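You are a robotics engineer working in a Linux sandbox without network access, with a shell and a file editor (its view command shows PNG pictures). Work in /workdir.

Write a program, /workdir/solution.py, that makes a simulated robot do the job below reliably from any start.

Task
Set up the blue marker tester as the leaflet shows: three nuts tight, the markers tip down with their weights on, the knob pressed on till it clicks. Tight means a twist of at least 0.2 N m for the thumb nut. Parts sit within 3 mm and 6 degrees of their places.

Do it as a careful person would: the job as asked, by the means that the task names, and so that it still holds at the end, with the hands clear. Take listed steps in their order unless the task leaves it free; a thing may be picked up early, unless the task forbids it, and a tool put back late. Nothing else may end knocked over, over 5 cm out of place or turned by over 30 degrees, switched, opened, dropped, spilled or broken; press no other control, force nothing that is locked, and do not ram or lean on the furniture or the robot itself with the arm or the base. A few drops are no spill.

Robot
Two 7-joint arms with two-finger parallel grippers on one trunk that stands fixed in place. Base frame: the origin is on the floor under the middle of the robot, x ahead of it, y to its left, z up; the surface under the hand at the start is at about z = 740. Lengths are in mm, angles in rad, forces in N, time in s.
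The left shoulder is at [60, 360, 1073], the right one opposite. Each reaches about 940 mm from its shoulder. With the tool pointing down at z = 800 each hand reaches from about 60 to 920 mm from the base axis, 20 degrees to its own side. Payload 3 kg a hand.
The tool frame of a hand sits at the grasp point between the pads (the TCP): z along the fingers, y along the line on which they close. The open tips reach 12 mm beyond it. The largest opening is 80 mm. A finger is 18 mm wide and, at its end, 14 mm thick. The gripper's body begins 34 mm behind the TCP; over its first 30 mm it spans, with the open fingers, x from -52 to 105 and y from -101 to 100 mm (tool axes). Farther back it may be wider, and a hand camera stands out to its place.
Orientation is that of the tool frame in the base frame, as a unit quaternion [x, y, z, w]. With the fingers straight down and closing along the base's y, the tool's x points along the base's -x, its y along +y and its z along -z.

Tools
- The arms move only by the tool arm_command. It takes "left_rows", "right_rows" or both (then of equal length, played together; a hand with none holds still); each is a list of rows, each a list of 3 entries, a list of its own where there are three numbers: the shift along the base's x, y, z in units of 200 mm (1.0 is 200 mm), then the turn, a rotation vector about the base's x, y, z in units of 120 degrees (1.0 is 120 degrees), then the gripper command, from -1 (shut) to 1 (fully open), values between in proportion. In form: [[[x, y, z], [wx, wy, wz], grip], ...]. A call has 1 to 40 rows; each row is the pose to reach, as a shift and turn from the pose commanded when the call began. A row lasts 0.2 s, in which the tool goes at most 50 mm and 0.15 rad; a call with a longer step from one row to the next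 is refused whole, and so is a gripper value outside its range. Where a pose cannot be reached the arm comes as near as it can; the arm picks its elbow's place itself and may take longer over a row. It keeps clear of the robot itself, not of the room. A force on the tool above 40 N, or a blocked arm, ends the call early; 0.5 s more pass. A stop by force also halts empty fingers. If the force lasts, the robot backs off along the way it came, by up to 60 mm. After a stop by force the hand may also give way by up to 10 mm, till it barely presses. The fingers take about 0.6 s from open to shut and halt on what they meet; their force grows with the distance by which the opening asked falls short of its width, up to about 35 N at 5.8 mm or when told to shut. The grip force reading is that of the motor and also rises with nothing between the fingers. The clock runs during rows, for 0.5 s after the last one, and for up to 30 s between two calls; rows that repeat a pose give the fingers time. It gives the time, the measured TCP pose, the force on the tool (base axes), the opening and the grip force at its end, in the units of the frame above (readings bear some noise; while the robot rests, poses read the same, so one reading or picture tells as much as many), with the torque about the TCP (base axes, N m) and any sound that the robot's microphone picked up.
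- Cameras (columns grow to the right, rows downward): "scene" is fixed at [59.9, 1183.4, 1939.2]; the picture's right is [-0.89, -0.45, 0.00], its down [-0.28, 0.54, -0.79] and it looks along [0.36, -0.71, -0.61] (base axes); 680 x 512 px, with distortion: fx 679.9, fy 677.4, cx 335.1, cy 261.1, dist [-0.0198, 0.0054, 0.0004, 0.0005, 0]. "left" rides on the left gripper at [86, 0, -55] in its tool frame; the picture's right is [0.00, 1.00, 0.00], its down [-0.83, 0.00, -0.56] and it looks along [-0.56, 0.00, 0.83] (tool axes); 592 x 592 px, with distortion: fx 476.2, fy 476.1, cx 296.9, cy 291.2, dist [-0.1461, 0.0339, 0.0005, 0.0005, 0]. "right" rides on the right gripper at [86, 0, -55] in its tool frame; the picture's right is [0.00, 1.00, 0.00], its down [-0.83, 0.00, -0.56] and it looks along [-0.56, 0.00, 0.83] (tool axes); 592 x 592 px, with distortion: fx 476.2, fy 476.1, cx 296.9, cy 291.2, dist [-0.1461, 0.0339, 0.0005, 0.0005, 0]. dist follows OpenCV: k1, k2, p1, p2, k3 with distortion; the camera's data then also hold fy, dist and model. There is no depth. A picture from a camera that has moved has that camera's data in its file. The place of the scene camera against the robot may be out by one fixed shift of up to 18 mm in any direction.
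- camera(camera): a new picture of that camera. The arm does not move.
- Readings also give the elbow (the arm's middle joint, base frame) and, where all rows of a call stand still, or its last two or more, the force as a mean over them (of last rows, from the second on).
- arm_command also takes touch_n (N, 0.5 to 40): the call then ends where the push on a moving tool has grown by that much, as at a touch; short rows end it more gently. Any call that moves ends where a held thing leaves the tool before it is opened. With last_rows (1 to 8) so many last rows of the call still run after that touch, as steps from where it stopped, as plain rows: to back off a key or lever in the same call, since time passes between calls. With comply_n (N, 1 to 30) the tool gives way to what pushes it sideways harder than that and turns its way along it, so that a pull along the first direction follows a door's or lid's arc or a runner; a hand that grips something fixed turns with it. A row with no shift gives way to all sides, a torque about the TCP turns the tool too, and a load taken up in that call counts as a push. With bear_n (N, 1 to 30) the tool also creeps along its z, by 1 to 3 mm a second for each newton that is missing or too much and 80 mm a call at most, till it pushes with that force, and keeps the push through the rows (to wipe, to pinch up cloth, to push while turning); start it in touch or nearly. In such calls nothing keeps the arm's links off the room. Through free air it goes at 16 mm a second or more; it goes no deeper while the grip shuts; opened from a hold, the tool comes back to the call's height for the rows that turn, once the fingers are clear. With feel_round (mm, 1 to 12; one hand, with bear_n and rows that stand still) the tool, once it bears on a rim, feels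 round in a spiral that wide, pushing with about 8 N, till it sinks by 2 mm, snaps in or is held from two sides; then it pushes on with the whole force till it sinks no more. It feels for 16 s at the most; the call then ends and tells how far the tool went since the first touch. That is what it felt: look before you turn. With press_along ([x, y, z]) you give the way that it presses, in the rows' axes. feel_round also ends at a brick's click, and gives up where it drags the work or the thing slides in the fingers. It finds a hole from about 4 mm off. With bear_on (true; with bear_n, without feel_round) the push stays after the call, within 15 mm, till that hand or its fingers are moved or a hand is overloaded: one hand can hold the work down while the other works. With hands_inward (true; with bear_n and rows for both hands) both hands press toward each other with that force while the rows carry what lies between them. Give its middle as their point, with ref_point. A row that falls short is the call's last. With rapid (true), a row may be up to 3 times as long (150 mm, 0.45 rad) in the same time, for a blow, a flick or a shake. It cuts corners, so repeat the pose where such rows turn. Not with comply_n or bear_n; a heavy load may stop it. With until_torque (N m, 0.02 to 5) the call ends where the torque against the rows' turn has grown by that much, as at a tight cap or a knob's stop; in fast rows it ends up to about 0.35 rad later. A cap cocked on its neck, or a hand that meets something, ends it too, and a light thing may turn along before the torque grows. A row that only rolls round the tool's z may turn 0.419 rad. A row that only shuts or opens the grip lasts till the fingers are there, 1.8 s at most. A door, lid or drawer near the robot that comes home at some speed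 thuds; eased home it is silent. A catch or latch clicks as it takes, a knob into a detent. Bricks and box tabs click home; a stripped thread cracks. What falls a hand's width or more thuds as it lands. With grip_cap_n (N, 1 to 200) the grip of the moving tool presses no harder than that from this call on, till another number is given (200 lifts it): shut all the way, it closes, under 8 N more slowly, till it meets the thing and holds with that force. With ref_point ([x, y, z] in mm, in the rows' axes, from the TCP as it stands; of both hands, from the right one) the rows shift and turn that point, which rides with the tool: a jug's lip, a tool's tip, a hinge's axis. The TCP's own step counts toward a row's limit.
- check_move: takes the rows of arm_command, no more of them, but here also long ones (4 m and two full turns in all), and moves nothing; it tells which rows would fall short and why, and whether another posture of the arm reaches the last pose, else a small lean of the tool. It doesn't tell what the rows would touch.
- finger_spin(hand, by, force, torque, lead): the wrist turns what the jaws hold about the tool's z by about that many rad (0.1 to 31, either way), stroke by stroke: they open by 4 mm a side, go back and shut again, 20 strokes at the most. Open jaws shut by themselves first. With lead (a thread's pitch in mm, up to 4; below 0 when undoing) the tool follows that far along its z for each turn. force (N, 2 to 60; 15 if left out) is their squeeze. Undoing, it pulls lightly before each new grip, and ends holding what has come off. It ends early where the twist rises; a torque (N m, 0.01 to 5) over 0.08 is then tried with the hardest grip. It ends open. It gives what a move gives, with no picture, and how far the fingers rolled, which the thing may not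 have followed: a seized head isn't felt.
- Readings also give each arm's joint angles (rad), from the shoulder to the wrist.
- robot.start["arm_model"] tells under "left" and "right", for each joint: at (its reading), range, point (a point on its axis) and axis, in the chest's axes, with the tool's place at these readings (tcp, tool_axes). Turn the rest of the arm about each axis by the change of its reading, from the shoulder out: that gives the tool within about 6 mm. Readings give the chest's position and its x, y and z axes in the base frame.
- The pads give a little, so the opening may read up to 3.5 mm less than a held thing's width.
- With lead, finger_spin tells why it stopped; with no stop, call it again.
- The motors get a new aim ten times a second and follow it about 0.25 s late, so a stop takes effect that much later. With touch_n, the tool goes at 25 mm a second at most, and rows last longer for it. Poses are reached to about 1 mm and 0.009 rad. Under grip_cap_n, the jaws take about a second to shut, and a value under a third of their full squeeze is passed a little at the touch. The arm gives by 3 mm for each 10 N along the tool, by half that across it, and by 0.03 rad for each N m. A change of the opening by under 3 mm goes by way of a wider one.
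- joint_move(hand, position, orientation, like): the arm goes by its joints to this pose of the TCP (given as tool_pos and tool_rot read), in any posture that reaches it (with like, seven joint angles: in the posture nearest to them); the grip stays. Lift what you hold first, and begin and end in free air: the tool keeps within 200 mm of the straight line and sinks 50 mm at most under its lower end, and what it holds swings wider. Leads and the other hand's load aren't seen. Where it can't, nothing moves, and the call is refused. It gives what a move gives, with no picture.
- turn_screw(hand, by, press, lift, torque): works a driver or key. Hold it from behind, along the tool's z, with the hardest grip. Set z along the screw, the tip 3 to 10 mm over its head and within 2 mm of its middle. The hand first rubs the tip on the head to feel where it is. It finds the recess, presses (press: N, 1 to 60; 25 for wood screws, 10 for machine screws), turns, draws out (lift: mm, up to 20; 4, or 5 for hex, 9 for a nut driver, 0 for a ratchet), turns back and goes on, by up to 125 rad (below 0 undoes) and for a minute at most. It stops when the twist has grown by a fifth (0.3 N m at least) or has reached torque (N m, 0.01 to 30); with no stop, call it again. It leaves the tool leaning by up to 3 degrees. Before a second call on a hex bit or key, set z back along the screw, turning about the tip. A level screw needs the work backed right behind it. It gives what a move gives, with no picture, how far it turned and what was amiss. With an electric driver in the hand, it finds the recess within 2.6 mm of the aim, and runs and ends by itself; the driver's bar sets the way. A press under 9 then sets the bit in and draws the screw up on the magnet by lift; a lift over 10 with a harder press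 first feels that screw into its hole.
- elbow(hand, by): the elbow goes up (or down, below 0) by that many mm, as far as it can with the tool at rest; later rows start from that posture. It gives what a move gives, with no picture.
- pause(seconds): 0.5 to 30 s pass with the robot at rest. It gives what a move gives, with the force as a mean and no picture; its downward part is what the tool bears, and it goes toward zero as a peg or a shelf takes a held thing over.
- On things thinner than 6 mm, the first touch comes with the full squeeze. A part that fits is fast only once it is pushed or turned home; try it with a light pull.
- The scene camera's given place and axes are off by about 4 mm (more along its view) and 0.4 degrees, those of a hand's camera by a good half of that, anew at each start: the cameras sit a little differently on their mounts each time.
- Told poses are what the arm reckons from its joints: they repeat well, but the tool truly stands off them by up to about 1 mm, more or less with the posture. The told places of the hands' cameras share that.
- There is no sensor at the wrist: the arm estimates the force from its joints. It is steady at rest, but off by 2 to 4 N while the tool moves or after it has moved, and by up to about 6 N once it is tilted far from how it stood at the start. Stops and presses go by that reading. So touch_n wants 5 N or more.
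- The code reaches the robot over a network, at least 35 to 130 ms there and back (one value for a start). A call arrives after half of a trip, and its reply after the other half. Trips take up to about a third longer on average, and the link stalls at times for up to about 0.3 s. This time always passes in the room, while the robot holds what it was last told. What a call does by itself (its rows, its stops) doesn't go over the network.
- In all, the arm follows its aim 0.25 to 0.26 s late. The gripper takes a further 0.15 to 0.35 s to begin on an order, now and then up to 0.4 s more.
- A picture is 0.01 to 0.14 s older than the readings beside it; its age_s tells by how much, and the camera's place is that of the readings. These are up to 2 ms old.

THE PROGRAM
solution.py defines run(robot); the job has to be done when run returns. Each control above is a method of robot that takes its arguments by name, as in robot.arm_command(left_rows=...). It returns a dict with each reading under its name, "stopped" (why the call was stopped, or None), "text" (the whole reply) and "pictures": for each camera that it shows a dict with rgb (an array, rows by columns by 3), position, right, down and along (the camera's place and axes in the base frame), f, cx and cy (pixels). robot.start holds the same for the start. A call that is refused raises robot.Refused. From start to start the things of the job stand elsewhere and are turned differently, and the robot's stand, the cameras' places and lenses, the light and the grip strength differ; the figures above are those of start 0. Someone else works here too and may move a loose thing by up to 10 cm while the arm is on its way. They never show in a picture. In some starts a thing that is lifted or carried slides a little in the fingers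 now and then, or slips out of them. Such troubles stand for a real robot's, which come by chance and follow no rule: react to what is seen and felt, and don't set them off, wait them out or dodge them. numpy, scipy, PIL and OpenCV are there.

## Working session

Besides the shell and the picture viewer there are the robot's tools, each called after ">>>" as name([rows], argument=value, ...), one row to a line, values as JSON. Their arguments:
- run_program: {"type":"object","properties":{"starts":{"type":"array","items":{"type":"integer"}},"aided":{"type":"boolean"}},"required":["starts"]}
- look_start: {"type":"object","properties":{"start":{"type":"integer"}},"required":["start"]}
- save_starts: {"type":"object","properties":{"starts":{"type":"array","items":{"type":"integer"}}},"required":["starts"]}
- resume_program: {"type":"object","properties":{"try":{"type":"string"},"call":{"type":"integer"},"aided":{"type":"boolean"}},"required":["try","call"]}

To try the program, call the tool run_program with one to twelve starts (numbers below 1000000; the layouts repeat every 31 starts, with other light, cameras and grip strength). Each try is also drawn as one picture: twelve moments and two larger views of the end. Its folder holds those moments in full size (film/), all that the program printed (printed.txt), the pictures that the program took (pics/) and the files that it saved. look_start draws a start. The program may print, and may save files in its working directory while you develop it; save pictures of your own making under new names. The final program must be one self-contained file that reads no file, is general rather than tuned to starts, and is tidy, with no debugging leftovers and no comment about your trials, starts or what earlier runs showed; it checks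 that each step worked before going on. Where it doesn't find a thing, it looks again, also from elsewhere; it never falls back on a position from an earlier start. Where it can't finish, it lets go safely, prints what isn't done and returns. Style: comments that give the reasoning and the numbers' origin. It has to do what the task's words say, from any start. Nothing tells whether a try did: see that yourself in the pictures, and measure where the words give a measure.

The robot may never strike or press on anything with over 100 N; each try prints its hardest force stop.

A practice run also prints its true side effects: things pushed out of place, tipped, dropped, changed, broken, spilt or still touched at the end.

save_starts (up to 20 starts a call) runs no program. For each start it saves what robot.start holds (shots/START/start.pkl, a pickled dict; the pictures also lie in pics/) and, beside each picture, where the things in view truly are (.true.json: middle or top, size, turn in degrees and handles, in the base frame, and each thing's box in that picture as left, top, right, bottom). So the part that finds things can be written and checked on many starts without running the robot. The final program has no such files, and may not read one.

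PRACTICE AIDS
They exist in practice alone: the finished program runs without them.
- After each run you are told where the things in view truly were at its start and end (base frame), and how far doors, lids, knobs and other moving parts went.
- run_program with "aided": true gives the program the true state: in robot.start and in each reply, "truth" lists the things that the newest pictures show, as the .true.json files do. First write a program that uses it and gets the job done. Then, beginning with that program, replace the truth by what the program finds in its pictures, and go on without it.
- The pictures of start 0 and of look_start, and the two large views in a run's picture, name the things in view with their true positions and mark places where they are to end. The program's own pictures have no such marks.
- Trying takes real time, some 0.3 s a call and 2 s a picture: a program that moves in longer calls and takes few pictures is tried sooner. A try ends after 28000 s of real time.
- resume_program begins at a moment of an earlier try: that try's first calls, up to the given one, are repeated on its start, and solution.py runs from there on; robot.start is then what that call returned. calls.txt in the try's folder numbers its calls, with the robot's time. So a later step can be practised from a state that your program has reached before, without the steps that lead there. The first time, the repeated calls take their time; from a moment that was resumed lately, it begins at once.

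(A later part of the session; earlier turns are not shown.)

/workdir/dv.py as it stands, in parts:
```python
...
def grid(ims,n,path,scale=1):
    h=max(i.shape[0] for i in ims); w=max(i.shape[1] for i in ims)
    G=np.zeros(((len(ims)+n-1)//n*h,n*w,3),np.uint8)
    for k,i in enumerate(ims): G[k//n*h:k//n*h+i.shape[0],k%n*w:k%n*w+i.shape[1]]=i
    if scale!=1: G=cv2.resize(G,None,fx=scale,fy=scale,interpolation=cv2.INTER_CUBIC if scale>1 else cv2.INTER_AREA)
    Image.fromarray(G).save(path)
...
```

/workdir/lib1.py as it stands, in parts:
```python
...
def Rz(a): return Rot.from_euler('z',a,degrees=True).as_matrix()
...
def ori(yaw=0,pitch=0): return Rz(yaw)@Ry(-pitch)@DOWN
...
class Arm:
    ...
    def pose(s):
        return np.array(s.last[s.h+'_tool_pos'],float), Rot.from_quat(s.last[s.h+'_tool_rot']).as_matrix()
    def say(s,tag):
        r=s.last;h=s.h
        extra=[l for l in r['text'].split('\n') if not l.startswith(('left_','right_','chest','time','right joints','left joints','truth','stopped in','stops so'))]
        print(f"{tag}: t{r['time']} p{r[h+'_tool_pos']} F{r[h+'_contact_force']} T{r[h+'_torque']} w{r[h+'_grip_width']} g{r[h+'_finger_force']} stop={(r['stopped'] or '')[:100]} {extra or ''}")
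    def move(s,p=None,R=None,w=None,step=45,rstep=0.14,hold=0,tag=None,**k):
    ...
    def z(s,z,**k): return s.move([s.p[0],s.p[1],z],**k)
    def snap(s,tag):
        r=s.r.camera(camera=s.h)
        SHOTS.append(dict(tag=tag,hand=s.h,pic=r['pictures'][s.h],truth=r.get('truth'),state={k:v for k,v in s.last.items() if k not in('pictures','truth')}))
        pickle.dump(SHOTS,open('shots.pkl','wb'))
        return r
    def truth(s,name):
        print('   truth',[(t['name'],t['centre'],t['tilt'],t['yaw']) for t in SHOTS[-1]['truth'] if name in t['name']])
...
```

>>> resume_program(try="016_start14", call=205, aided=true)

```text
start 14: the program ran to its end; ended at 317 s after 31 calls; force stops 0; side effects: none; picture: runs/017_start14/film.png
truly, at the start (base frame, mm): thrust ring middle [559.0, -66.0, 745.0], turned 13.0 degrees; test disc middle [701.0, -414.0, 750.0], turned -97.0 degrees; pillar middle [720.0, 66.0, 785.0], turned -90.0 degrees; pillar middle [720.0, 20.0, 785.0], turned -90.0 degrees; bridge bar middle [568.0, -204.0, 745.0], turned -88.0 degrees; guide bush middle [874.0, 50.0, 755.0], turned -175.0 degrees; test marker middle [770.0, 18.0, 820.0], turned -90.0 degrees; load weight middle [491.0, 12.0, 754.0], turned 147.0 degrees; guide bush middle [509.0, -237.0, 755.0], turned 135.0 degrees; test marker middle [770.0, -28.0, 820.0], turned -90.0 degrees; load weight middle [601.0, -163.0, 753.0], turned -96.0 degrees; guide bush middle [620.0, 152.0, 755.0], turned 28.0 degrees; test marker middle [768.0, 66.0, 820.0], turned -90.0 degrees; load weight middle [876.0, 121.0, 754.0], turned -3.0 degrees; thumb nut middle [507.0, -124.0, 747.0], turned 164.0 degrees; thumb nut middle [513.0, -323.0, 747.0], turned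 135.0 degrees
truly, at the end (base frame, mm): test disc middle [700.0, -190.0, 800.0], turned -100.0 degrees; pillar middle [742.0, -102.0, 815.0], turned -90.0 degrees; pillar middle [742.0, -278.0, 815.0], turned -90.0 degrees; bridge bar middle [742.0, -190.0, 855.0], turned -90.0 degrees; guide bush middle [874.0, 50.0, 755.0], turned -175.0 degrees; test marker middle [770.0, 18.0, 820.0], turned -90.0 degrees; load weight middle [491.0, 12.0, 754.0], turned 147.0 degrees; guide bush middle [509.0, -237.0, 755.0], turned 135.0 degrees; test marker middle [770.0, -28.0, 820.0], turned -90.0 degrees; load weight middle [601.0, -163.0, 753.0], turned -96.0 degrees; guide bush middle [620.0, 152.0, 755.0], turned 28.0 degrees; test marker middle [768.0, 66.0, 820.0], turned -90.0 degrees; load weight middle [876.0, 121.0, 754.0], turned -3.0 degrees; thumb nut middle [742.0, -278.0, 874.0], turned -149.0 degrees; thumb nut middle [700.0, -190.0, 817.0], turned -162.0 degrees; thumb nut middle [749.0, 181.0, 747.0], turned -52.0 degrees
nut grip: t285.2 p[507.5, -123.5, 754.0] F[-1.3, 0.6, -0.3] T[-0.08, -0.27, 0.12] w26.2 g31.6 stop= 
   truth [('thumb nut', [742.0, -278.0, 888.0], 0, 164.0), ('thumb nut', [700.0, -190.0, 817.0], 0, -162.0), ('thumb nut', [749.0, 181.0, 747.0], 0, -52.0)]
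nut in: t292.1 p[742.2, -278.1, 881.7] F[0.2, 1.0, 0.8] T[-0.2, -0.09, 0.11] w26.2 g32.0 stop=stopped in row 1 (right hand): the force on the tool changed by as much as was asked; the commanded  
g0: t296.8 p[742.0, -278.4, 881.1] F[-2.7, -1.2, 0.6] T[-0.07, -0.21, -0.05] w26.5 g31.8 stop= 
s0 yaw -119: t299.4 p[742.0, -278.1, 880.6] F[-3.5, -1.1, 1.3] T[-0.17, -0.07, 0.02] w26.5 g32.4 stop= 
g1: t305.2 p[742.0, -277.8, 880.2] F[-3.2, 0.8, -0.3] T[-0.18, -0.16, 0.01] w25.5 g31.9 stop= 
s1 yaw 47: t306.9 p[742.2, -277.8, 880.0] F[-0.8, 0.9, 1.2] T[-0.14, 0.0, -0.02] w25.5 g31.8 stop=stopped in row 4 (right hand): the torque grew by the amount asked; the commanded pose is now the me 
   truth [('thumb nut', [742.0, -278.0, 874.0], 0, -131.0), ('thumb nut', [700.0, -190.0, 817.0], 0, -162.0), ('thumb nut', [749.0, 181.0, 747.0], 0, -52.0)]
more yaw 44.5: t308.3 p[742.2, -277.8, 880.0] F[0.3, 2.3, 0.0] T[-0.29, 0.06, 0.05] w25.5 g31.9 stop= 
more yaw 41.3: t309.5 p[742.2, -277.8, 880.0] F[1.3, 1.1, -0.6] T[-0.06, 0.22, 0.07] w25.5 g31.7 stop= 
more yaw 38.3: t310.8 p[742.2, -277.8, 880.0] F[-0.6, 1.3, 0.0] T[-0.2, -0.16, 0.06] w25.5 g31.5 stop= 
more yaw 35.6: t312.0 p[742.2, -277.8, 880.0] F[-0.4, 0.4, 1.0] T[-0.16, -0.19, 0.15] w25.5 g31.9 stop= 
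more yaw 32.6: t313.2 p[742.2, -277.8, 880.0] F[-1.2, 1.5, -0.4] T[-0.28, -0.24, 0.01] w25.5 g32.0 stop= 
more yaw 29.5: t314.6 p[742.3, -277.9, 880.0] F[-0.3, 1.7, -0.9] T[-0.18, -0.11, -0.1] w25.5 g32.2 stop= 
open: t316.2 p[742.3, -277.9, 880.0] F[-1.2, 0.9, -0.7] T[-0.1, -0.19, -0.12] w36.4 g0.1 stop= 
   truth [('thumb nut', [742.0, -278.0, 874.0], 0, -149.0), ('thumb nut', [700.0, -190.0, 817.0], 0, -162.0), ('thumb nut', [749.0, 181.0, 747.0], 0, -52.0)]
```

```bash
cd /workdir && cat runs/017_start14/printed.txt | cut -c1-200 | grep -v "^g"
```

```text
nut grip: t285.2 p[507.5, -123.5, 754.0] F[-1.3, 0.6, -0.3] T[-0.08, -0.27, 0.12] w26.2 g31.6 stop= 
   truth [('thumb nut', [742.0, -278.0, 888.0], 0, 164.0), ('thumb nut', [700.0, -190.0, 817.0], 0, -162.0), ('thumb nut', [749.0, 181.0, 747.0], 0, -52.0)]
nut in: t292.1 p[742.2, -278.1, 881.7] F[0.2, 1.0, 0.8] T[-0.2, -0.09, 0.11] w26.2 g32.0 stop=stopped in row 1 (right hand): the force on the tool changed by as much as was asked; the commanded  
s0 yaw -119: t299.4 p[742.0, -278.1, 880.6] F[-3.5, -1.1, 1.3] T[-0.17, -0.07, 0.02] w26.5 g32.4 stop= 
s1 yaw 47: t306.9 p[742.2, -277.8, 880.0] F[-0.8, 0.9, 1.2] T[-0.14, 0.0, -0.02] w25.5 g31.8 stop=stopped in row 4 (right hand): the torque grew by the amount asked; the commanded pose is now the me 
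   truth [('thumb nut', [742.0, -278.0, 874.0], 0, -131.0), ('thumb nut', [700.0, -190.0, 817.0], 0, -162.0), ('thumb nut', [749.0, 181.0, 747.0], 0, -52.0)]
more yaw 44.5: t308.3 p[742.2, -277.8, 880.0] F[0.3, 2.3, 0.0] T[-0.29, 0.06, 0.05] w25.5 g31.9 stop= 
more yaw 41.3: t309.5 p[742.2, -277.8, 880.0] F[1.3, 1.1, -0.6] T[-0.06, 0.22, 0.07] w25.5 g31.7 stop= 
more yaw 38.3: t310.8 p[742.2, -277.8, 880.0] F[-0.6, 1.3, 0.0] T[-0.2, -0.16, 0.06] w25.5 g31.5 stop= 
more yaw 35.6: t312.0 p[742.2, -277.8, 880.0] F[-0.4, 0.4, 1.0] T[-0.16, -0.19, 0.15] w25.5 g31.9 stop= 
more yaw 32.6: t313.2 p[742.2, -277.8, 880.0] F[-1.2, 1.5, -0.4] T[-0.28, -0.24, 0.01] w25.5 g32.0 stop= 
more yaw 29.5: t314.6 p[742.3, -277.9, 880.0] F[-0.3, 1.7, -0.9] T[-0.18, -0.11, -0.1] w25.5 g32.2 stop= 
open: t316.2 p[742.3, -277.9, 880.0] F[-1.2, 0.9, -0.7] T[-0.1, -0.19, -0.12] w36.4 g0.1 stop= 
   truth [('thumb nut', [742.0, -278.0, 874.0], 0, -149.0), ('thumb nut', [700.0, -190.0, 817.0], 0, -162.0), ('thumb nut', [749.0, 181.0, 747.0], 0, -52.0)]
```

```bash
cd /workdir && tail -4 runs/017_start14/calls.txt; cat lib1.py > solution.py; cat >> solution.py <<'E'
def run(robot):
    a=Arm(robot,'right'); T=np.array([700,-190.])
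    yaw=lambda: np.degrees(np.arctan2(-a.pose()[1][1,0],-a.pose()[1][0,0]))
    a.move([742,-278,879.5],w=36); a.move(R=ori(-115,0),rstep=0.41)
    for k in range(12):
        y0=yaw(); back=np.radians((115-y0)%360); n=int(np.ceil(back/0.41)); g=36/40-1
        rows=[[[0,0,0],[0,0,0],g]]+[[[0,0,0],[0,0,back*i/n/2.0944],g] for i in range(1,n+1)]+[[[0,0,0],[0,0,back/2.0944],-1]]
        turn=[[[0,0,-1.25*i*0.4/6.283/200],[0,0,(back-i*0.4)/2.0944],-1] for i in range(1,11)]
        if k<6:
            a.last=robot.arm_command(right_rows=rows+turn)
        else:
            a.last=robot.arm_command(right_rows=rows)
            a.last=robot.arm_command(right_rows=[[[0,0,-1.25*i*0.4/6.283/200],[0,0,-i*0.4/2.0944],-1] for i in range(1,11)],until_torque=0.4)
        a.p,a.R=a.pose(); a.w=0; a.say(f's{k} yaw {yaw():.0f}')
        if a.last['stopped']: break
    a.snap('x'); a.truth('nut')
    for k in range(14):
        a.move(R=Rz(-3 if k<9 else -10)@a.R,hold=2); a.say(f'more yaw {yaw():.1f}')
        if k%3==2: a.snap('x'); a.truth('nut')
    a.move(w=36,hold=2); a.say('open'); a.z(930); a.snap('x'); a.truth('nut')
E
```

```text
233 314.6 s arm_command
234 316.2 s arm_command
235 317.2 s arm_command
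236 317.4 s camera
```

>>> resume_program(try="017_start14", call=236, aided=true)

```text
start 14: the program ran to its end; ended at 348 s after 25 calls; force stops 1, the hardest at 40 N; side effects: none; picture: runs/018_start14/film.png
truly, at the start (base frame, mm): thrust ring middle [559.0, -66.0, 745.0], turned 13.0 degrees; test disc middle [701.0, -414.0, 750.0], turned -97.0 degrees; pillar middle [720.0, 66.0, 785.0], turned -90.0 degrees; pillar middle [720.0, 20.0, 785.0], turned -90.0 degrees; bridge bar middle [568.0, -204.0, 745.0], turned -88.0 degrees; guide bush middle [874.0, 50.0, 755.0], turned -175.0 degrees; test marker middle [770.0, 18.0, 820.0], turned -90.0 degrees; load weight middle [491.0, 12.0, 754.0], turned 147.0 degrees; guide bush middle [509.0, -237.0, 755.0], turned 135.0 degrees; test marker middle [770.0, -28.0, 820.0], turned -90.0 degrees; load weight middle [601.0, -163.0, 753.0], turned -96.0 degrees; guide bush middle [620.0, 152.0, 755.0], turned 28.0 degrees; test marker middle [768.0, 66.0, 820.0], turned -90.0 degrees; load weight middle [876.0, 121.0, 754.0], turned -3.0 degrees; thumb nut middle [507.0, -124.0, 747.0], turned 164.0 degrees; thumb nut middle [513.0, -323.0, 747.0], turned 135.0 degrees
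truly, at the end (base frame, mm): test disc middle [700.0, -190.0, 800.0], turned -100.0 degrees; pillar middle [742.0, -102.0, 815.0], turned -90.0 degrees; pillar middle [742.0, -278.0, 815.0], turned -90.0 degrees; bridge bar middle [743.0, -190.0, 855.0], turned -90.0 degrees; guide bush middle [874.0, 50.0, 755.0], turned -175.0 degrees; test marker middle [770.0, 18.0, 820.0], turned -90.0 degrees; load weight middle [491.0, 12.0, 754.0], turned 147.0 degrees; guide bush middle [509.0, -237.0, 755.0], turned 135.0 degrees; test marker middle [770.0, -28.0, 820.0], turned -90.0 degrees; load weight middle [601.0, -163.0, 753.0], turned -96.0 degrees; guide bush middle [620.0, 152.0, 755.0], turned 28.0 degrees; test marker middle [768.0, 66.0, 820.0], turned -90.0 degrees; load weight middle [876.0, 121.0, 754.0], turned -3.0 degrees; thumb nut middle [565.0, -160.0, 747.0], turned -172.0 degrees; thumb nut middle [700.0, -190.0, 817.0], turned -162.0 degrees; thumb nut middle [749.0, 181.0, 747.0], turned -52.0 degrees
 -0.22, 0.19] w7.1 g31.6 stop= 
more yaw -104.2: t334.9 p[742.1, -277.0, 880.0] F[-0.9, 1.2, 0.7] T[-0.04, -0.3, 0.19] w7.1 g32.3 stop= 
   truth [('thumb nut', [565.0, -160.0, 747.0], 0, -172.0), ('thumb nut', [700.0, -190.0, 817.0], 0, -162.0), ('thumb nut', [749.0, 181.0, 747.0], 0, -52.0)]
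more yaw -106.8: t336.2 p[742.1, -277.1, 880.0] F[-0.8, 2.3, -0.1] T[-0.27, -0.25, 0.17] w7.1 g32.5 stop= 
more yaw -110.0: t337.5 p[742.2, -277.1, 880.0] F[-1.7, 0.5, 0.8] T[-0.08, -0.26, 0.11] w7.1 g32.0 stop= 
more yaw -112.8: t338.7 p[742.2, -277.1, 880.0] F[-0.3, 1.2, 0.0] T[-0.08, -0.06, 0.18] w7.1 g32.0 stop= 
   truth [('thumb nut', [565.0, -160.0, 747.0], 0, -172.0), ('thumb nut', [700.0, -190.0, 817.0], 0, -162.0), ('thumb nut', [749.0, 181.0, 747.0], 0, -52.0)]
more yaw -123.2: t340.3 p[742.4, -277.0, 880.0] F[2.8, 1.7, 0.1] T[-0.01, -0.15, 0.18] w7.1 g31.9 stop= 
more yaw -133.3: t341.7 p[742.3, -277.4, 880.0] F[2.7, 2.0, 0.7] T[-0.08, -0.13, 0.08] w7.1 g32.2 stop= 
more yaw -143.4: t343.2 p[742.6, -277.6, 880.1] F[0.7, 1.2, -0.4] T[-0.09, -0.4, 0.26] w7.1 g32.1 stop= 
   truth [('thumb nut', [565.0, -160.0, 747.0], 0, -172.0), ('thumb nut', [700.0, -190.0, 817.0], 0, -162.0), ('thumb nut', [749.0, 181.0, 747.0], 0, -52.0)]
STOP: t344.4 p[742.7, -277.4, 880.3] F[5.5, 1.9, -0.8] T[-0.21, -0.08, 0.06] w7.1 g31.3 stop= ['right hand out of reach, approached as far as the arm can: row 2 (row 2: joint 7 at its end (1 is at the shoulder); short by 0.0 mm and 0.105 rad)']
more yaw -147.2: t344.4 p[742.7, -277.4, 880.3] F[5.5, 1.9, -0.8] T[-0.21, -0.08, 0.06] w7.1 g31.3 stop= ['right hand out of reach, approached as far as the arm can: row 2 (row 2: joint 7 at its end (1 is at the shoulder); short by 0.0 mm and 0.105 rad)']
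STOP: t345.2 p[742.7, -277.4, 880.3] F[6.0, 2.7, -0.8] T[-0.25, -0.04, 0.02] w7.1 g31.9 stop= ['right hand out of reach, approached as far as the arm can: row 1 (row 1: joint 7 at its end (1 is at the shoulder); short by 0.0 mm and 0.087 rad)']
more yaw -147.2: t345.2 p[742.7, -277.4, 880.3] F[6.0, 2.7, -0.8] T[-0.25, -0.04, 0.02] w7.1 g31.9 stop= ['right hand out of reach, approached as far as the arm can: row 1 (row 1: joint 7 at its end (1 is at the shoulder); short by 0.0 mm and 0.087 rad)']
open: t347.3 p[742.7, -277.4, 880.3] F[0.4, 2.9, -1.3] T[-0.26, -0.03, 0.07] w36.4 g0.0 stop= 
   truth [('thumb nut', [565.0, -160.0, 747.0], 0, -172.0), ('thumb nut', [700.0, -190.0, 817.0], 0, -162.0), ('thumb nut', [749.0, 181.0, 747.0], 0, -52.0)]
```

```bash
cd /workdir && cat runs/018_start14/printed.txt | cut -c1-170 | head -22
```

```text
s0 yaw -86: t327.1 p[741.9, -277.3, 880.0] F[-0.9, -0.2, 0.5] T[-0.16, -0.06, 0.01] w7.1 g32.0 stop=stopped in row 22 (right hand): the force on the tool passed its limit
   truth [('thumb nut', [565.0, -160.0, 747.0], 0, -172.0), ('thumb nut', [700.0, -190.0, 817.0], 0, -162.0), ('thumb nut', [749.0, 181.0, 747.0], 0, -52.0)]
more yaw -89.0: t328.5 p[741.9, -277.2, 880.0] F[0.4, -0.3, -0.8] T[-0.03, 0.16, 0.04] w7.1 g31.9 stop= 
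more yaw -91.9: t329.8 p[741.9, -277.2, 880.0] F[-0.5, 0.8, 0.9] T[-0.08, -0.18, 0.09] w7.1 g32.2 stop= 
more yaw -95.3: t331.0 p[741.9, -277.2, 880.0] F[0.6, 1.7, 0.3] T[-0.1, -0.14, 0.13] w7.1 g32.3 stop= 
   truth [('thumb nut', [565.0, -160.0, 747.0], 0, -172.0), ('thumb nut', [700.0, -190.0, 817.0], 0, -162.0), ('thumb nut', [749.0, 181.0, 747.0], 0, -52.0)]
more yaw -98.2: t332.4 p[742.0, -277.2, 880.0] F[0.1, 1.1, 0.1] T[-0.06, -0.11, 0.15] w7.1 g31.6 stop= 
more yaw -101.3: t333.6 p[742.0, -277.1, 880.0] F[-0.4, 0.8, 0.1] T[-0.15, -0.22, 0.19] w7.1 g31.6 stop= 
more yaw -104.2: t334.9 p[742.1, -277.0, 880.0] F[-0.9, 1.2, 0.7] T[-0.04, -0.3, 0.19] w7.1 g32.3 stop= 
   truth [('thumb nut', [565.0, -160.0, 747.0], 0, -172.0), ('thumb nut', [700.0, -190.0, 817.0], 0, -162.0), ('thumb nut', [749.0, 181.0, 747.0], 0, -52.0)]
more yaw -106.8: t336.2 p[742.1, -277.1, 880.0] F[-0.8, 2.3, -0.1] T[-0.27, -0.25, 0.17] w7.1 g32.5 stop= 
more yaw -110.0: t337.5 p[742.2, -277.1, 880.0] F[-1.7, 0.5, 0.8] T[-0.08, -0.26, 0.11] w7.1 g32.0 stop= 
more yaw -112.8: t338.7 p[742.2, -277.1, 880.0] F[-0.3, 1.2, 0.0] T[-0.08, -0.06, 0.18] w7.1 g32.0 stop= 
   truth [('thumb nut', [565.0, -160.0, 747.0], 0, -172.0), ('thumb nut', [700.0, -190.0, 817.0], 0, -162.0), ('thumb nut', [749.0, 181.0, 747.0], 0, -52.0)]
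more yaw -123.2: t340.3 p[742.4, -277.0, 880.0] F[2.8, 1.7, 0.1] T[-0.01, -0.15, 0.18] w7.1 g31.9 stop= 
more yaw -133.3: t341.7 p[742.3, -277.4, 880.0] F[2.7, 2.0, 0.7] T[-0.08, -0.13, 0.08] w7.1 g32.2 stop= 
more yaw -143.4: t343.2 p[742.6, -277.6, 880.1] F[0.7, 1.2, -0.4] T[-0.09, -0.4, 0.26] w7.1 g32.1 stop= 
   truth [('thumb nut', [565.0, -160.0, 747.0], 0, -172.0), ('thumb nut', [700.0, -190.0, 817.0], 0, -162.0), ('thumb nut', [749.0, 181.0, 747.0], 0, -52.0)]
STOP: t344.4 p[742.7, -277.4, 880.3] F[5.5, 1.9, -0.8] T[-0.21, -0.08, 0.06] w7.1 g31.3 stop= ['right hand out of reach, approached as far as the arm can: row 2 (row 2: j
more yaw -147.2: t344.4 p[742.7, -277.4, 880.3] F[5.5, 1.9, -0.8] T[-0.21, -0.08, 0.06] w7.1 g31.3 stop= ['right hand out of reach, approached as far as the arm can: row 
STOP: t345.2 p[742.7, -277.4, 880.3] F[6.0, 2.7, -0.8] T[-0.25, -0.04, 0.02] w7.1 g31.9 stop= ['right hand out of reach, approached as far as the arm can: row 1 (row 1: j
more yaw -147.2: t345.2 p[742.7, -277.4, 880.3] F[6.0, 2.7, -0.8] T[-0.25, -0.04, 0.02] w7.1 g31.9 stop= ['right hand out of reach, approached as far as the arm can: row 
```

View /workdir/runs/018_start14/film.png

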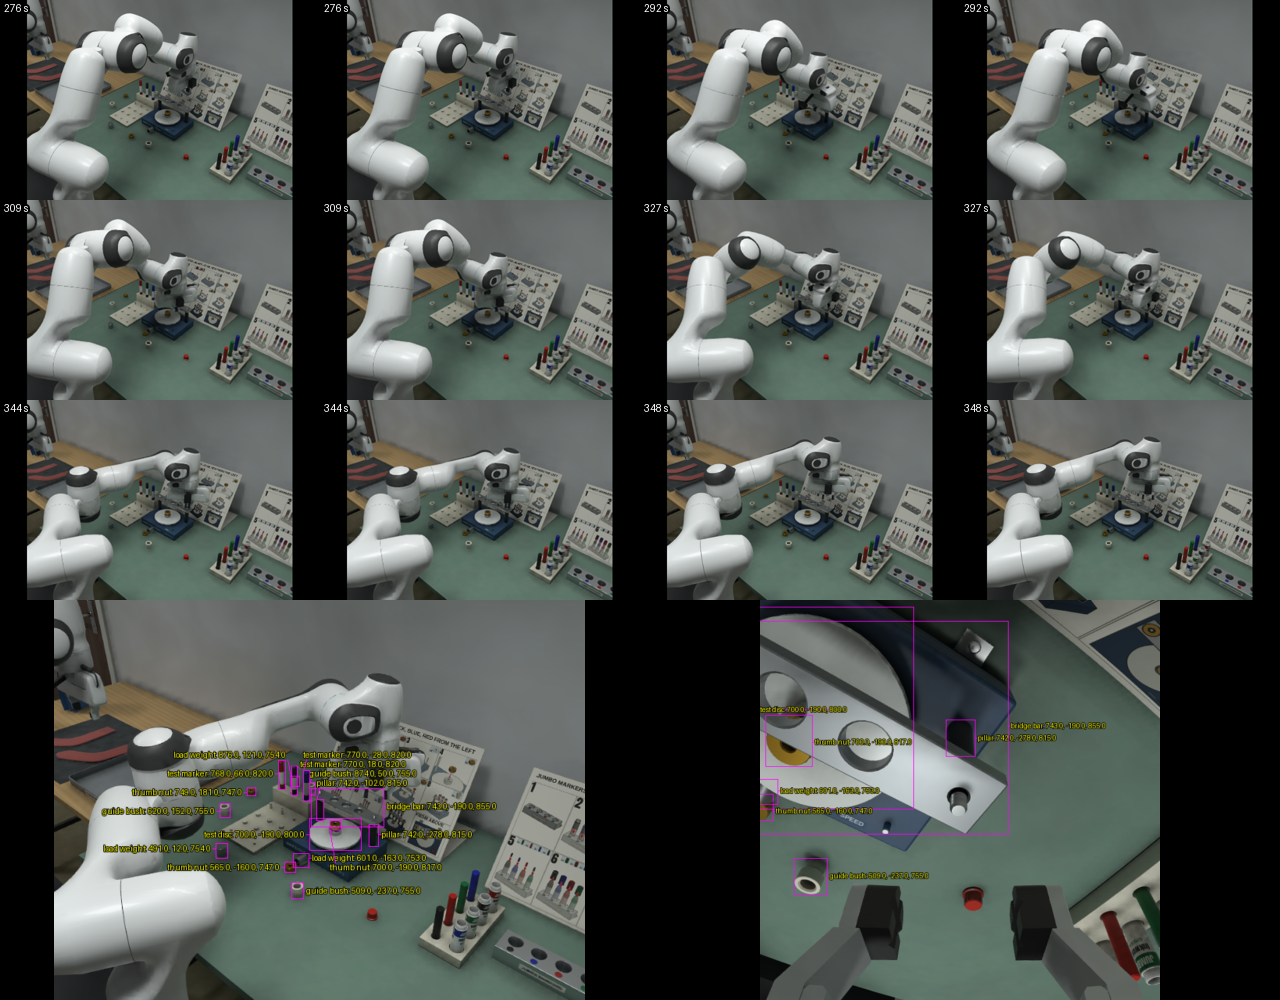

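```bash
cd /workdir && sed -n 234,243p runs/018_start14/calls.txt; ls runs/018_start14/film runs/018_start14/pics
```

```text
234 318.2 s arm_command
235 319.3 s arm_command
236 319.4 s camera
237 320.5 s arm_command
238 321.3 s arm_command
239 327.1 s arm_command
240 327.3 s camera
241 328.5 s arm_command
242 329.8 s arm_command
243 331.0 s arm_command
runs/018_start14/film:
00_276s.png
01_276s.png
02_292s.png
03_292s.png
04_309s.png
05_309s.png
06_327s.png
07_327s.png
08_344s.png
09_344s.png
10_348s.png
11_348s.png

runs/018_start14/pics:
281_right.json
281_right.png
286_right.json
286_right.png
290_right.json
290_right.png
294_right.json
294_right.png
298_right.json
298_right.png
302_right.json
302_right.png
308_right.json
308_right.png
```

```bash
cd /workdir && python3 - <<'E'
from dv import *
ims=[np.array(Image.open(f'runs/018_start14/film/{n}.png').convert('RGB')) for n in ('02_292s','04_309s','06_327s')]
print(ims[0].shape)
h,w=ims[0].shape[:2]
grid([i[int(h*.35):int(h*.8),int(w*.35):int(w*.75)] for i in ims],3,'v/a.png',2)
E
diff <(cut -d' ' -f1,2 runs/017_start14/calls.txt) <(cut -d' ' -f1,2 runs/018_start14/calls.txt) | head -40 | tr '\n' ' '
```

```text
(400, 640, 3)
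214c214 < 214 290.3 --- > 214 290.2 216,236c216,261 < 216 292.1 < 217 293.3 < 218 294.1 < 219 295.8 < 220 296.8 < 221 299.4 < 222 300.7 < 223 302.5 < 224 304.1 < 225 305.2 < 226 306.9 < 227 307.1 < 228 308.3 < 229 309.5 < 230 310.8 < 231 312.0 < 232 313.2 < 233 314.6 < 234 316.2 < 235 317.2 < 236 317.4 --- > 216 292.0 > 217 293.4 > 218 294.3 > 219 295.9 > 220 297.1 > 221 299.8 > 222 301.0 > 223 302.9 > 224 304.5 > 225 305.9 > 226 309.0 > 227 309.1 > 228 310.3 
```

View /workdir/v/a.png

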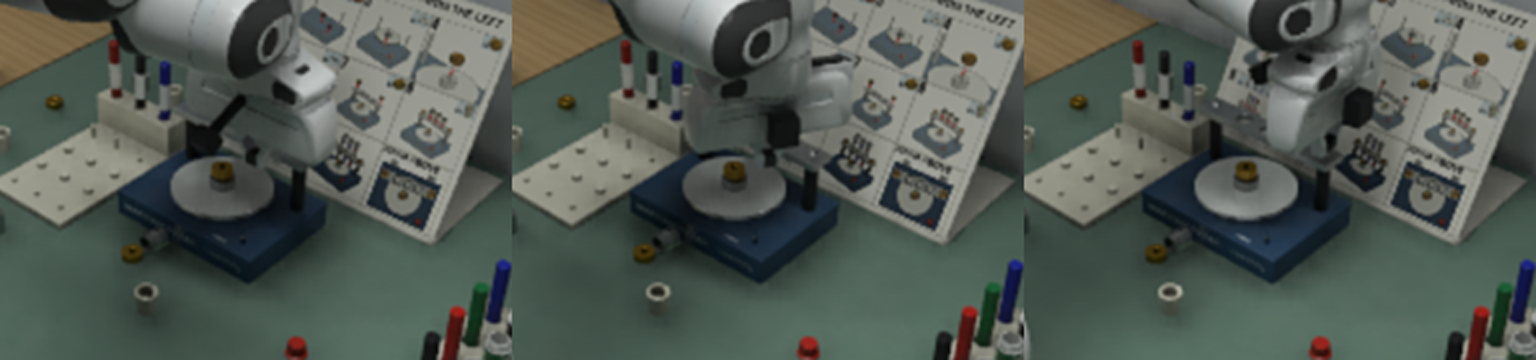

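```bash
cd /workdir && cat lib1.py > solution.py; cat >> solution.py <<'E'
def run(robot):
    a=Arm(robot,'right'); T=np.array([700,-190.])
    def pick(p,R,w0,tag,hi):
        a.z(max(hi,a.p[2])); a.move([p[0],p[1],hi],R,w=w0); a.z(p[2]+25); a.z(p[2],touch_n=10)
        a.move(w=0,tag=tag+' grip'); a.z(hi,step=30); a.snap(tag+'_held')
    def put(xy,z0,z1,tag,w,name,hi,R=None):
        a.move([xy[0],xy[1],a.p[2]],R); a.z(z0,hold=1); a.snap(tag+'_hover'); a.truth(name); a.z(z1,touch_n=8,tag=tag+' in'); a.move(w=w,hold=1)
    yaw=lambda: np.degrees(np.arctan2(-a.pose()[1][1,0],-a.pose()[1][0,0]))
    pick([507,-124,754],ori(0,0),44,'nut',930)
    put(T+[42,-88],895,870,'nut',36,'nut',0)
    a.move([742,-278,879.5],w=36)
    for k in range(14):
        y0=yaw(); back=np.radians((125-y0)%360); n=int(np.ceil(back/0.41)); g=36/40-1
        rows=[[[0,0,0],[0,0,0],g]]+[[[0,0,0],[0,0,back*i/n/2.0944],g] for i in range(1,n+1)]+[[[0,0,0],[0,0,back/2.0944],-1]]
        turn=[[[0,0,-1.25*i*0.4/6.283/200],[0,0,(back-i*0.4)/2.0944],-1] for i in range(1,11)]
        if k<7:
            a.last=robot.arm_command(right_rows=rows+turn)
        else:
            a.last=robot.arm_command(right_rows=rows)
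            a.last=robot.arm_command(right_rows=[[[0,0,-1.25*i*0.4/6.283/200],[0,0,-i*0.4/2.0944],-1] for i in range(1,11)],until_torque=0.45)
        a.p,a.R=a.pose(); a.w=0; a.say(f's{k} yaw {yaw():.0f}')
        if k in(3,6): a.snap('x'); a.truth('nut')
        if a.last['stopped']: break
    a.snap('x'); a.truth('nut')
    if yaw()<-40:
        a.move(w=36); a.move(R=ori(60,0),rstep=0.41); a.move(w=0)
    for k in range(12):
        a.move(R=Rz(-3 if k<8 else -10)@a.R,hold=2); a.say(f'more yaw {yaw():.1f}')
        if k%3==2: a.snap('x'); a.truth('nut')
    a.move(w=36,hold=2); a.say('open'); a.z(930); a.snap('x'); a.truth('nut')
E
```

```text
(no output)
```

>>> resume_program(try="016_start14", call=205, aided=true)

```text
start 14: the program ran to its end; ended at 382 s after 51 calls; force stops 0; side effects: none; picture: runs/019_start14/film.png
truly, at the start (base frame, mm): thrust ring middle [559.0, -66.0, 745.0], turned 13.0 degrees; test disc middle [701.0, -414.0, 750.0], turned -97.0 degrees; pillar middle [720.0, 66.0, 785.0], turned -90.0 degrees; pillar middle [720.0, 20.0, 785.0], turned -90.0 degrees; bridge bar middle [568.0, -204.0, 745.0], turned -88.0 degrees; guide bush middle [874.0, 50.0, 755.0], turned -175.0 degrees; test marker middle [770.0, 18.0, 820.0], turned -90.0 degrees; load weight middle [491.0, 12.0, 754.0], turned 147.0 degrees; guide bush middle [509.0, -237.0, 755.0], turned 135.0 degrees; test marker middle [770.0, -28.0, 820.0], turned -90.0 degrees; load weight middle [601.0, -163.0, 753.0], turned -96.0 degrees; guide bush middle [620.0, 152.0, 755.0], turned 28.0 degrees; test marker middle [768.0, 66.0, 820.0], turned -90.0 degrees; load weight middle [876.0, 121.0, 754.0], turned -3.0 degrees; thumb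 nut middle [507.0, -124.0, 747.0], turned 164.0 degrees; thumb nut middle [513.0, -323.0, 747.0], turned 135.0 degrees
truly, at the end (base frame, mm): test disc middle [700.0, -190.0, 800.0], turned -100.0 degrees; pillar middle [742.0, -102.0, 815.0], turned -90.0 degrees; pillar middle [742.0, -278.0, 815.0], turned -90.0 degrees; bridge bar middle [742.0, -190.0, 855.0], turned -90.0 degrees; guide bush middle [874.0, 50.0, 755.0], turned -175.0 degrees; test marker middle [770.0, 18.0, 820.0], turned -90.0 degrees; load weight middle [491.0, 12.0, 754.0], turned 147.0 degrees; guide bush middle [509.0, -237.0, 755.0], turned 135.0 degrees; test marker middle [770.0, -28.0, 820.0], turned -90.0 degrees; load weight middle [601.0, -163.0, 753.0], turned -96.0 degrees; guide bush middle [620.0, 152.0, 755.0], turned 28.0 degrees; test marker middle [768.0, 66.0, 820.0], turned -90.0 degrees; load weight middle [876.0, 121.0, 754.0], turned -3.0 degrees; thumb nut middle [742.0, -278.0, 867.0], turned 117.0 degrees; thumb nut middle [700.0, -190.0, 817.0], turned -162.0 degrees; thumb nut middle [749.0, 181.0, 747.0], turned -52.0 degrees
= 
s9 yaw -58: t357.7 p[742.4, -278.6, 872.2] F[3.3, -3.0, 0.6] T[-0.07, 0.0, -0.02] w25.5 g31.8 stop=stopped in row 10 (right hand): the torque grew by the amount asked; the commanded pose is now the m 
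   truth [('thumb nut', [742.0, -278.0, 867.0], 0, 123.0), ('thumb nut', [700.0, -190.0, 817.0], 0, -162.0), ('thumb nut', [749.0, 181.0, 747.0], 0, -52.0)]
more yaw 56.9: t363.9 p[741.6, -278.6, 872.4] F[-4.3, 0.8, 0.7] T[0.02, -0.09, -0.1] w25.8 g32.2 stop= 
more yaw 53.7: t365.1 p[742.0, -278.1, 872.4] F[-1.3, -0.4, -1.5] T[0.02, 0.15, -0.19] w25.5 g31.9 stop= 
more yaw 51.3: t366.4 p[742.5, -277.8, 872.4] F[0.0, 1.6, 0.1] T[-0.07, -0.27, 0.3] w25.5 g32.0 stop= 
   truth [('thumb nut', [742.0, -278.0, 867.0], 0, 123.0), ('thumb nut', [700.0, -190.0, 817.0], 0, -162.0), ('thumb nut', [749.0, 181.0, 747.0], 0, -52.0)]
more yaw 48.8: t367.8 p[742.3, -278.0, 872.4] F[-2.0, 1.5, 0.5] T[-0.11, -0.34, 0.15] w25.5 g31.9 stop= 
more yaw 45.5: t369.0 p[742.3, -278.0, 872.3] F[-1.3, -0.2, -0.4] T[-0.05, -0.13, 0.2] w25.8 g32.7 stop= 
more yaw 42.6: t370.2 p[742.4, -277.9, 872.3] F[-0.1, 0.8, 0.2] T[-0.22, -0.13, 0.31] w25.8 g31.8 stop= 
   truth [('thumb nut', [742.0, -278.0, 867.0], 0, 122.0), ('thumb nut', [700.0, -190.0, 817.0], 0, -162.0), ('thumb nut', [749.0, 181.0, 747.0], 0, -52.0)]
more yaw 39.2: t371.6 p[742.4, -277.9, 872.2] F[-1.9, 0.3, 1.0] T[-0.1, -0.16, 0.14] w25.8 g32.5 stop= 
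more yaw 36.4: t372.9 p[742.4, -277.9, 872.2] F[0.0, -0.8, -0.1] T[0.3, -0.06, 0.22] w26.2 g31.9 stop= 
more yaw 26.1: t374.3 p[742.4, -278.0, 872.3] F[-0.2, -0.3, -0.2] T[0.11, -0.05, -0.1] w26.5 g31.8 stop= 
   truth [('thumb nut', [742.0, -278.0, 867.0], 0, 117.0), ('thumb nut', [700.0, -190.0, 817.0], 0, -162.0), ('thumb nut', [749.0, 181.0, 747.0], 0, -52.0)]
more yaw 16.1: t375.9 p[742.5, -278.1, 872.3] F[-1.9, 2.2, 0.6] T[-0.15, -0.16, -0.13] w25.8 g32.3 stop= 
more yaw 6.7: t377.3 p[742.2, -278.1, 872.3] F[-1.0, -0.4, -0.3] T[0.08, -0.2, 0.29] w25.5 g31.8 stop= 
more yaw -3.6: t378.7 p[742.4, -278.2, 872.3] F[-0.4, 2.1, 0.0] T[-0.24, -0.16, 0.19] w26.2 g32.1 stop= 
   truth [('thumb nut', [742.0, -278.0, 867.0], 0, 117.0), ('thumb nut', [700.0, -190.0, 817.0], 0, -162.0), ('thumb nut', [749.0, 181.0, 747.0], 0, -52.0)]
open: t380.5 p[742.4, -278.2, 872.3] F[-0.7, 2.3, 0.6] T[-0.35, -0.24, -0.04] w36.0 g0.1 stop= 
   truth [('thumb nut', [742.0, -278.0, 867.0], 0, 117.0), ('thumb nut', [700.0, -190.0, 817.0], 0, -162.0), ('thumb nut', [749.0, 181.0, 747.0], 0, -52.0)]
```

```bash
cd /workdir && cat runs/019_start14/printed.txt | cut -c1-170 | head -24
```

```text
nut grip: t285.2 p[507.6, -123.6, 753.8] F[-1.5, 0.4, 0.3] T[-0.03, -0.27, 0.12] w26.2 g31.5 stop= 
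   truth [('thumb nut', [742.0, -278.0, 889.0], 0, 164.0), ('thumb nut', [700.0, -190.0, 817.0], 0, -162.0), ('thumb nut', [749.0, 181.0, 747.0], 0, -52.0)]
nut in: t292.1 p[742.4, -278.2, 881.3] F[1.4, 0.8, 0.4] T[-0.22, 0.02, 0.12] w26.2 g31.9 stop=stopped in row 1 (right hand): the force on the tool changed by as much as w
s0 yaw -104: t299.4 p[742.1, -278.0, 879.1] F[-0.8, 0.9, 1.3] T[-0.29, 0.04, 0.01] w25.5 g32.0 stop= 
s1 yaw -104: t305.4 p[741.7, -278.8, 877.9] F[0.0, -1.8, 1.2] T[-0.26, 0.04, -0.09] w26.2 g31.9 stop= 
s2 yaw -104: t311.8 p[742.0, -278.2, 877.5] F[-0.4, 1.4, -1.0] T[-0.24, -0.04, 0.06] w26.2 g31.5 stop= 
s3 yaw -104: t318.2 p[742.1, -278.0, 876.2] F[0.4, 1.0, 0.0] T[-0.11, 0.01, -0.08] w25.2 g31.4 stop= 
   truth [('thumb nut', [742.0, -278.0, 872.0], 0, -33.0), ('thumb nut', [700.0, -190.0, 817.0], 0, -162.0), ('thumb nut', [749.0, 181.0, 747.0], 0, -52.0)]
s4 yaw -105: t324.2 p[741.9, -279.0, 876.0] F[-1.6, -1.9, 0.1] T[-0.18, -0.13, -0.1] w26.2 g32.0 stop= 
s5 yaw -104: t330.4 p[741.9, -278.9, 874.9] F[-1.1, -1.5, 0.6] T[-0.03, 0.0, 0.07] w25.8 g32.2 stop= 
s6 yaw -104: t336.5 p[741.9, -278.5, 874.1] F[-3.3, 0.3, 0.9] T[-0.23, -0.14, -0.04] w25.2 g31.7 stop= 
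   truth [('thumb nut', [742.0, -278.0, 869.0], 0, 3.0), ('thumb nut', [700.0, -190.0, 817.0], 0, -162.0), ('thumb nut', [749.0, 181.0, 747.0], 0, -52.0)]
s7 yaw -104: t343.5 p[742.0, -278.2, 873.6] F[-1.2, 2.0, 0.0] T[-0.21, 0.06, 0.05] w26.2 g31.9 stop= 
s8 yaw -104: t350.4 p[741.9, -278.4, 872.7] F[-1.9, -3.6, 0.7] T[0.05, -0.16, 0.06] w25.8 g32.1 stop= 
s9 yaw -58: t357.7 p[742.4, -278.6, 872.2] F[3.3, -3.0, 0.6] T[-0.07, 0.0, -0.02] w25.5 g31.8 stop=stopped in row 10 (right hand): the torque grew by the amount asked; th
   truth [('thumb nut', [742.0, -278.0, 867.0], 0, 123.0), ('thumb nut', [700.0, -190.0, 817.0], 0, -162.0), ('thumb nut', [749.0, 181.0, 747.0], 0, -52.0)]
more yaw 56.9: t363.9 p[741.6, -278.6, 872.4] F[-4.3, 0.8, 0.7] T[0.02, -0.09, -0.1] w25.8 g32.2 stop= 
more yaw 53.7: t365.1 p[742.0, -278.1, 872.4] F[-1.3, -0.4, -1.5] T[0.02, 0.15, -0.19] w25.5 g31.9 stop= 
more yaw 51.3: t366.4 p[742.5, -277.8, 872.4] F[0.0, 1.6, 0.1] T[-0.07, -0.27, 0.3] w25.5 g32.0 stop= 
   truth [('thumb nut', [742.0, -278.0, 867.0], 0, 123.0), ('thumb nut', [700.0, -190.0, 817.0], 0, -162.0), ('thumb nut', [749.0, 181.0, 747.0], 0, -52.0)]
more yaw 48.8: t367.8 p[742.3, -278.0, 872.4] F[-2.0, 1.5, 0.5] T[-0.11, -0.34, 0.15] w25.5 g31.9 stop= 
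more yaw 45.5: t369.0 p[742.3, -278.0, 872.3] F[-1.3, -0.2, -0.4] T[-0.05, -0.13, 0.2] w25.8 g32.7 stop= 
more yaw 42.6: t370.2 p[742.4, -277.9, 872.3] F[-0.1, 0.8, 0.2] T[-0.22, -0.13, 0.31] w25.8 g31.8 stop= 
   truth [('thumb nut', [742.0, -278.0, 867.0], 0, 122.0), ('thumb nut', [700.0, -190.0, 817.0], 0, -162.0), ('thumb nut', [749.0, 181.0, 747.0], 0, -52.0)]
```

```bash
cd /workdir && tail -1 runs/019_start14/calls.txt; cat lib1.py > solution.py; cat >> solution.py <<'E'
def run(robot):
    a=Arm(robot,'right'); T=np.array([700,-190.])
    yaw=lambda: np.degrees(np.arctan2(-a.pose()[1][1,0],-a.pose()[1][0,0]))
    a.move([742,-278,900],ori(60,0),w=36); a.z(872,step=10)
    for th in (0.3,0.4,0.5,0.6,0.7,0.9):
        a.move(w=36); a.move([742,-278,872],ori(60,0),rstep=0.41); a.move(w=0)
        a.move(R=ori(0,0),rstep=0.1,until_torque=th); print(th,f'{yaw():.1f}',a.last['right_torque'],a.last['text'][:0])
    a.snap('x'); a.truth('nut')
    a.move(w=36); a.move([742,-278,872],ori(60,0),rstep=0.41)
    r=robot.finger_spin(hand='right',by=1.5,force=30,torque=0.3,lead=1.25); a.last=r; a.p,a.R=a.pose(); a.w=36; a.say('spin'); print(r['stopped'])
    a.z(930); a.snap('x'); a.truth('nut')
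    def pick(p,R,w0,tag,hi):
        a.z(max(hi,a.p[2])); a.move([p[0],p[1],hi],R,w=w0); a.z(p[2]+25); a.z(p[2],touch_n=10)
        a.move(w=0,tag=tag+' grip'); a.z(hi,step=30); a.snap(tag+'_held')
    def put(xy,z0,z1,tag,w,name,hi,R=None):
        a.move([xy[0],xy[1],a.p[2]],R); a.z(z0,hold=1); a.snap(tag+'_hover'); a.z(z1,touch_n=8,tag=tag+' in'); a.move(w=w,hold=1)
        if hi: a.z(hi,step=30); a.snap(tag+'_done'); a.truth(name)
    pick([509,-237,766],ori(0,0),44,'bush',930)
    put(T+[42,0],900,860,'bush',40,'bush',930,ori(90,0))
    pick([770,-28,876],ori(20,12),32,'marker',1010)
    put(T+[42,0],1005,900,'marker',32,'marker',1010,ori(20,12))
    pick([491,12,762],ori(20,0),44,'weight',990)
    put(T+[42,0],962,925,'weight',40,'weight',1010)
E
```

```text
256 381.7 s camera
```

>>> resume_program(try="019_start14", call=256, aided=true)

```text
start 14: the program ran to its end; ended at 502 s after 74 calls; force stops 0; side effects: none; picture: runs/020_start14/film.png
truly, at the start (base frame, mm): thrust ring middle [559.0, -66.0, 745.0], turned 13.0 degrees; test disc middle [701.0, -414.0, 750.0], turned -97.0 degrees; pillar middle [720.0, 66.0, 785.0], turned -90.0 degrees; pillar middle [720.0, 20.0, 785.0], turned -90.0 degrees; bridge bar middle [568.0, -204.0, 745.0], turned -88.0 degrees; guide bush middle [874.0, 50.0, 755.0], turned -175.0 degrees; test marker middle [770.0, 18.0, 820.0], turned -90.0 degrees; load weight middle [491.0, 12.0, 754.0], turned 147.0 degrees; guide bush middle [509.0, -237.0, 755.0], turned 135.0 degrees; test marker middle [770.0, -28.0, 820.0], turned -90.0 degrees; load weight middle [601.0, -163.0, 753.0], turned -96.0 degrees; guide bush middle [620.0, 152.0, 755.0], turned 28.0 degrees; test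 marker middle [768.0, 66.0, 820.0], turned -90.0 degrees; load weight middle [876.0, 121.0, 754.0], turned -3.0 degrees; thumb nut middle [507.0, -124.0, 747.0], turned 164.0 degrees; thumb nut middle [513.0, -323.0, 747.0], turned 135.0 degrees
truly, at the end (base frame, mm): test disc middle [700.0, -190.0, 800.0], turned -100.0 degrees; pillar middle [742.0, -102.0, 815.0], turned -90.0 degrees; pillar middle [742.0, -278.0, 815.0], turned -90.0 degrees; bridge bar middle [742.0, -190.0, 855.0], turned -90.0 degrees; guide bush middle [874.0, 50.0, 755.0], turned -175.0 degrees; test marker middle [770.0, 18.0, 820.0], turned -90.0 degrees; load weight middle [742.0, -193.0, 928.0], turned 146.0 degrees; guide bush middle [742.0, -190.0, 859.0], turned -134.0 degrees; test marker middle [742.0, -191.0, 862.0], turned -90.0 degrees; load weight middle [601.0, -163.0, 753.0], turned -96.0 degrees; guide bush middle [620.0, 152.0, 755.0], turned 28.0 degrees; test marker middle [769.0, 65.0, 820.0], turned -90.0 degrees; load weight middle [876.0, 121.0, 754.0], turned -3.0 degrees; thumb nut middle [742.0, -278.0, 867.0], turned 110.0 degrees; thumb nut middle [700.0, -190.0, 817.0], turned -162.0 degrees; thumb nut middle [749.0, 181.0, 747.0], turned -52.0 degrees
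0.4, -0.19] w25.5 g32.2 stop=stopped in row 4 (right hand): the torque grew by the amount asked; the commanded pose is now the me 
0.3 45.0 [-0.2, -0.4, -0.19] 
STOP: t394.6 p[741.8, -278.1, 872.2] F[-0.3, 0.2, 0.8] T[-0.16, -0.05, -0.01] w25.8 g32.3 stop=stopped in row 6 (right hand): the torque grew by the amount asked; the commanded pose is now the me 
0.4 40.6 [-0.16, -0.05, -0.01] 
0.5 0.5 [-0.24, 0.0, 0.28] 
0.6 0.7 [-0.14, -0.17, 0.47] 
0.7 0.7 [-0.1, -0.08, 0.39] 
0.9 0.8 [-0.01, -0.27, 0.31] 
   truth [('thumb nut', [742.0, -278.0, 867.0], 0, 110.0), ('thumb nut', [700.0, -190.0, 817.0], 0, -162.0), ('thumb nut', [749.0, 181.0, 747.0], 0, -52.0)]
spin: t438.5 p[742.1, -277.8, 872.2] F[0.8, 0.6, -0.1] T[-0.07, 0.04, 0.0] w41.5 g0.1 stop=the twist at the wrist rose to the torque asked for ['fingers rolled: 0.384', 'strokes: 2', 'stopped: the twist at the wrist rose to the torque asked for']
the twist at the wrist rose to the torque asked for
   truth [('thumb nut', [742.0, -278.0, 867.0], 0, 110.0), ('thumb nut', [700.0, -190.0, 817.0], 0, -162.0), ('thumb nut', [749.0, 181.0, 747.0], 0, -52.0)]
bush grip: t447.9 p[508.8, -237.6, 766.3] F[-2.5, 0.5, 0.9] T[-0.1, -0.38, 0.04] w26.9 g32.3 stop= 
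bush in: t456.3 p[741.9, -190.0, 872.0] F[-0.5, -0.8, 1.3] T[-0.04, -0.07, 0.09] w26.9 g32.3 stop=stopped in row 1 (right hand): the force on the tool changed by as much as was asked; the commanded  
   truth [('guide bush', [874.0, 50.0, 755.0], 0, -175.0), ('guide bush', [742.0, -189.0, 859.0], 0, -134.0), ('guide bush', [620.0, 152.0, 755.0], 0, 28.0)]
marker grip: t468.3 p[770.1, -27.9, 875.8] F[0.2, 1.5, 1.2] T[-0.19, 0.0, 0.07] w15.0 g31.6 stop= 
marker in: t478.3 p[743.1, -189.2, 917.7] F[-0.3, 1.8, 1.5] T[-0.2, -0.19, 0.02] w15.0 g32.1 stop=stopped in row 3 (right hand): the force on the tool changed by as much as was asked; the commanded  
   truth [('test marker', [770.0, 18.0, 820.0], 1, -90.0), ('test marker', [742.0, -190.0, 862.0], 1, -90.0), ('test marker', [769.0, 65.0, 820.0], 1, -90.0)]
weight grip: t491.5 p[490.5, 11.2, 761.7] F[-3.0, -0.1, 0.8] T[0.05, -0.5, -0.08] w25.5 g32.3 stop= 
weight in: t499.4 p[741.3, -191.0, 935.4] F[-0.1, 0.5, 0.6] T[-0.02, -0.17, 0.08] w25.5 g31.8 stop=stopped in row 1 (right hand): the force on the tool changed by as much as was asked; the commanded  
   truth [('load weight', [742.0, -193.0, 928.0], 2, 146.0), ('load weight', [601.0, -163.0, 753.0], 90, -96.0), ('load weight', [876.0, 121.0, 754.0], 0, -3.0)]
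```

```bash
cd /workdir && cat runs/020_start14/printed.txt | cut -c1-330 | grep -v STOP| head -12
```

```text
0.3 45.0 [-0.2, -0.4, -0.19] 
0.4 40.6 [-0.16, -0.05, -0.01] 
0.5 0.5 [-0.24, 0.0, 0.28] 
0.6 0.7 [-0.14, -0.17, 0.47] 
0.7 0.7 [-0.1, -0.08, 0.39] 
0.9 0.8 [-0.01, -0.27, 0.31] 
   truth [('thumb nut', [742.0, -278.0, 867.0], 0, 110.0), ('thumb nut', [700.0, -190.0, 817.0], 0, -162.0), ('thumb nut', [749.0, 181.0, 747.0], 0, -52.0)]
spin: t438.5 p[742.1, -277.8, 872.2] F[0.8, 0.6, -0.1] T[-0.07, 0.04, 0.0] w41.5 g0.1 stop=the twist at the wrist rose to the torque asked for ['fingers rolled: 0.384', 'strokes: 2', 'stopped: the twist at the wrist rose to the torque asked for']
the twist at the wrist rose to the torque asked for
   truth [('thumb nut', [742.0, -278.0, 867.0], 0, 110.0), ('thumb nut', [700.0, -190.0, 817.0], 0, -162.0), ('thumb nut', [749.0, 181.0, 747.0], 0, -52.0)]
bush grip: t447.9 p[508.8, -237.6, 766.3] F[-2.5, 0.5, 0.9] T[-0.1, -0.38, 0.04] w26.9 g32.3 stop= 
bush in: t456.3 p[741.9, -190.0, 872.0] F[-0.5, -0.8, 1.3] T[-0.04, -0.07, 0.09] w26.9 g32.3 stop=stopped in row 1 (right hand): the force on the tool changed by as much as was asked; the commanded  
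```

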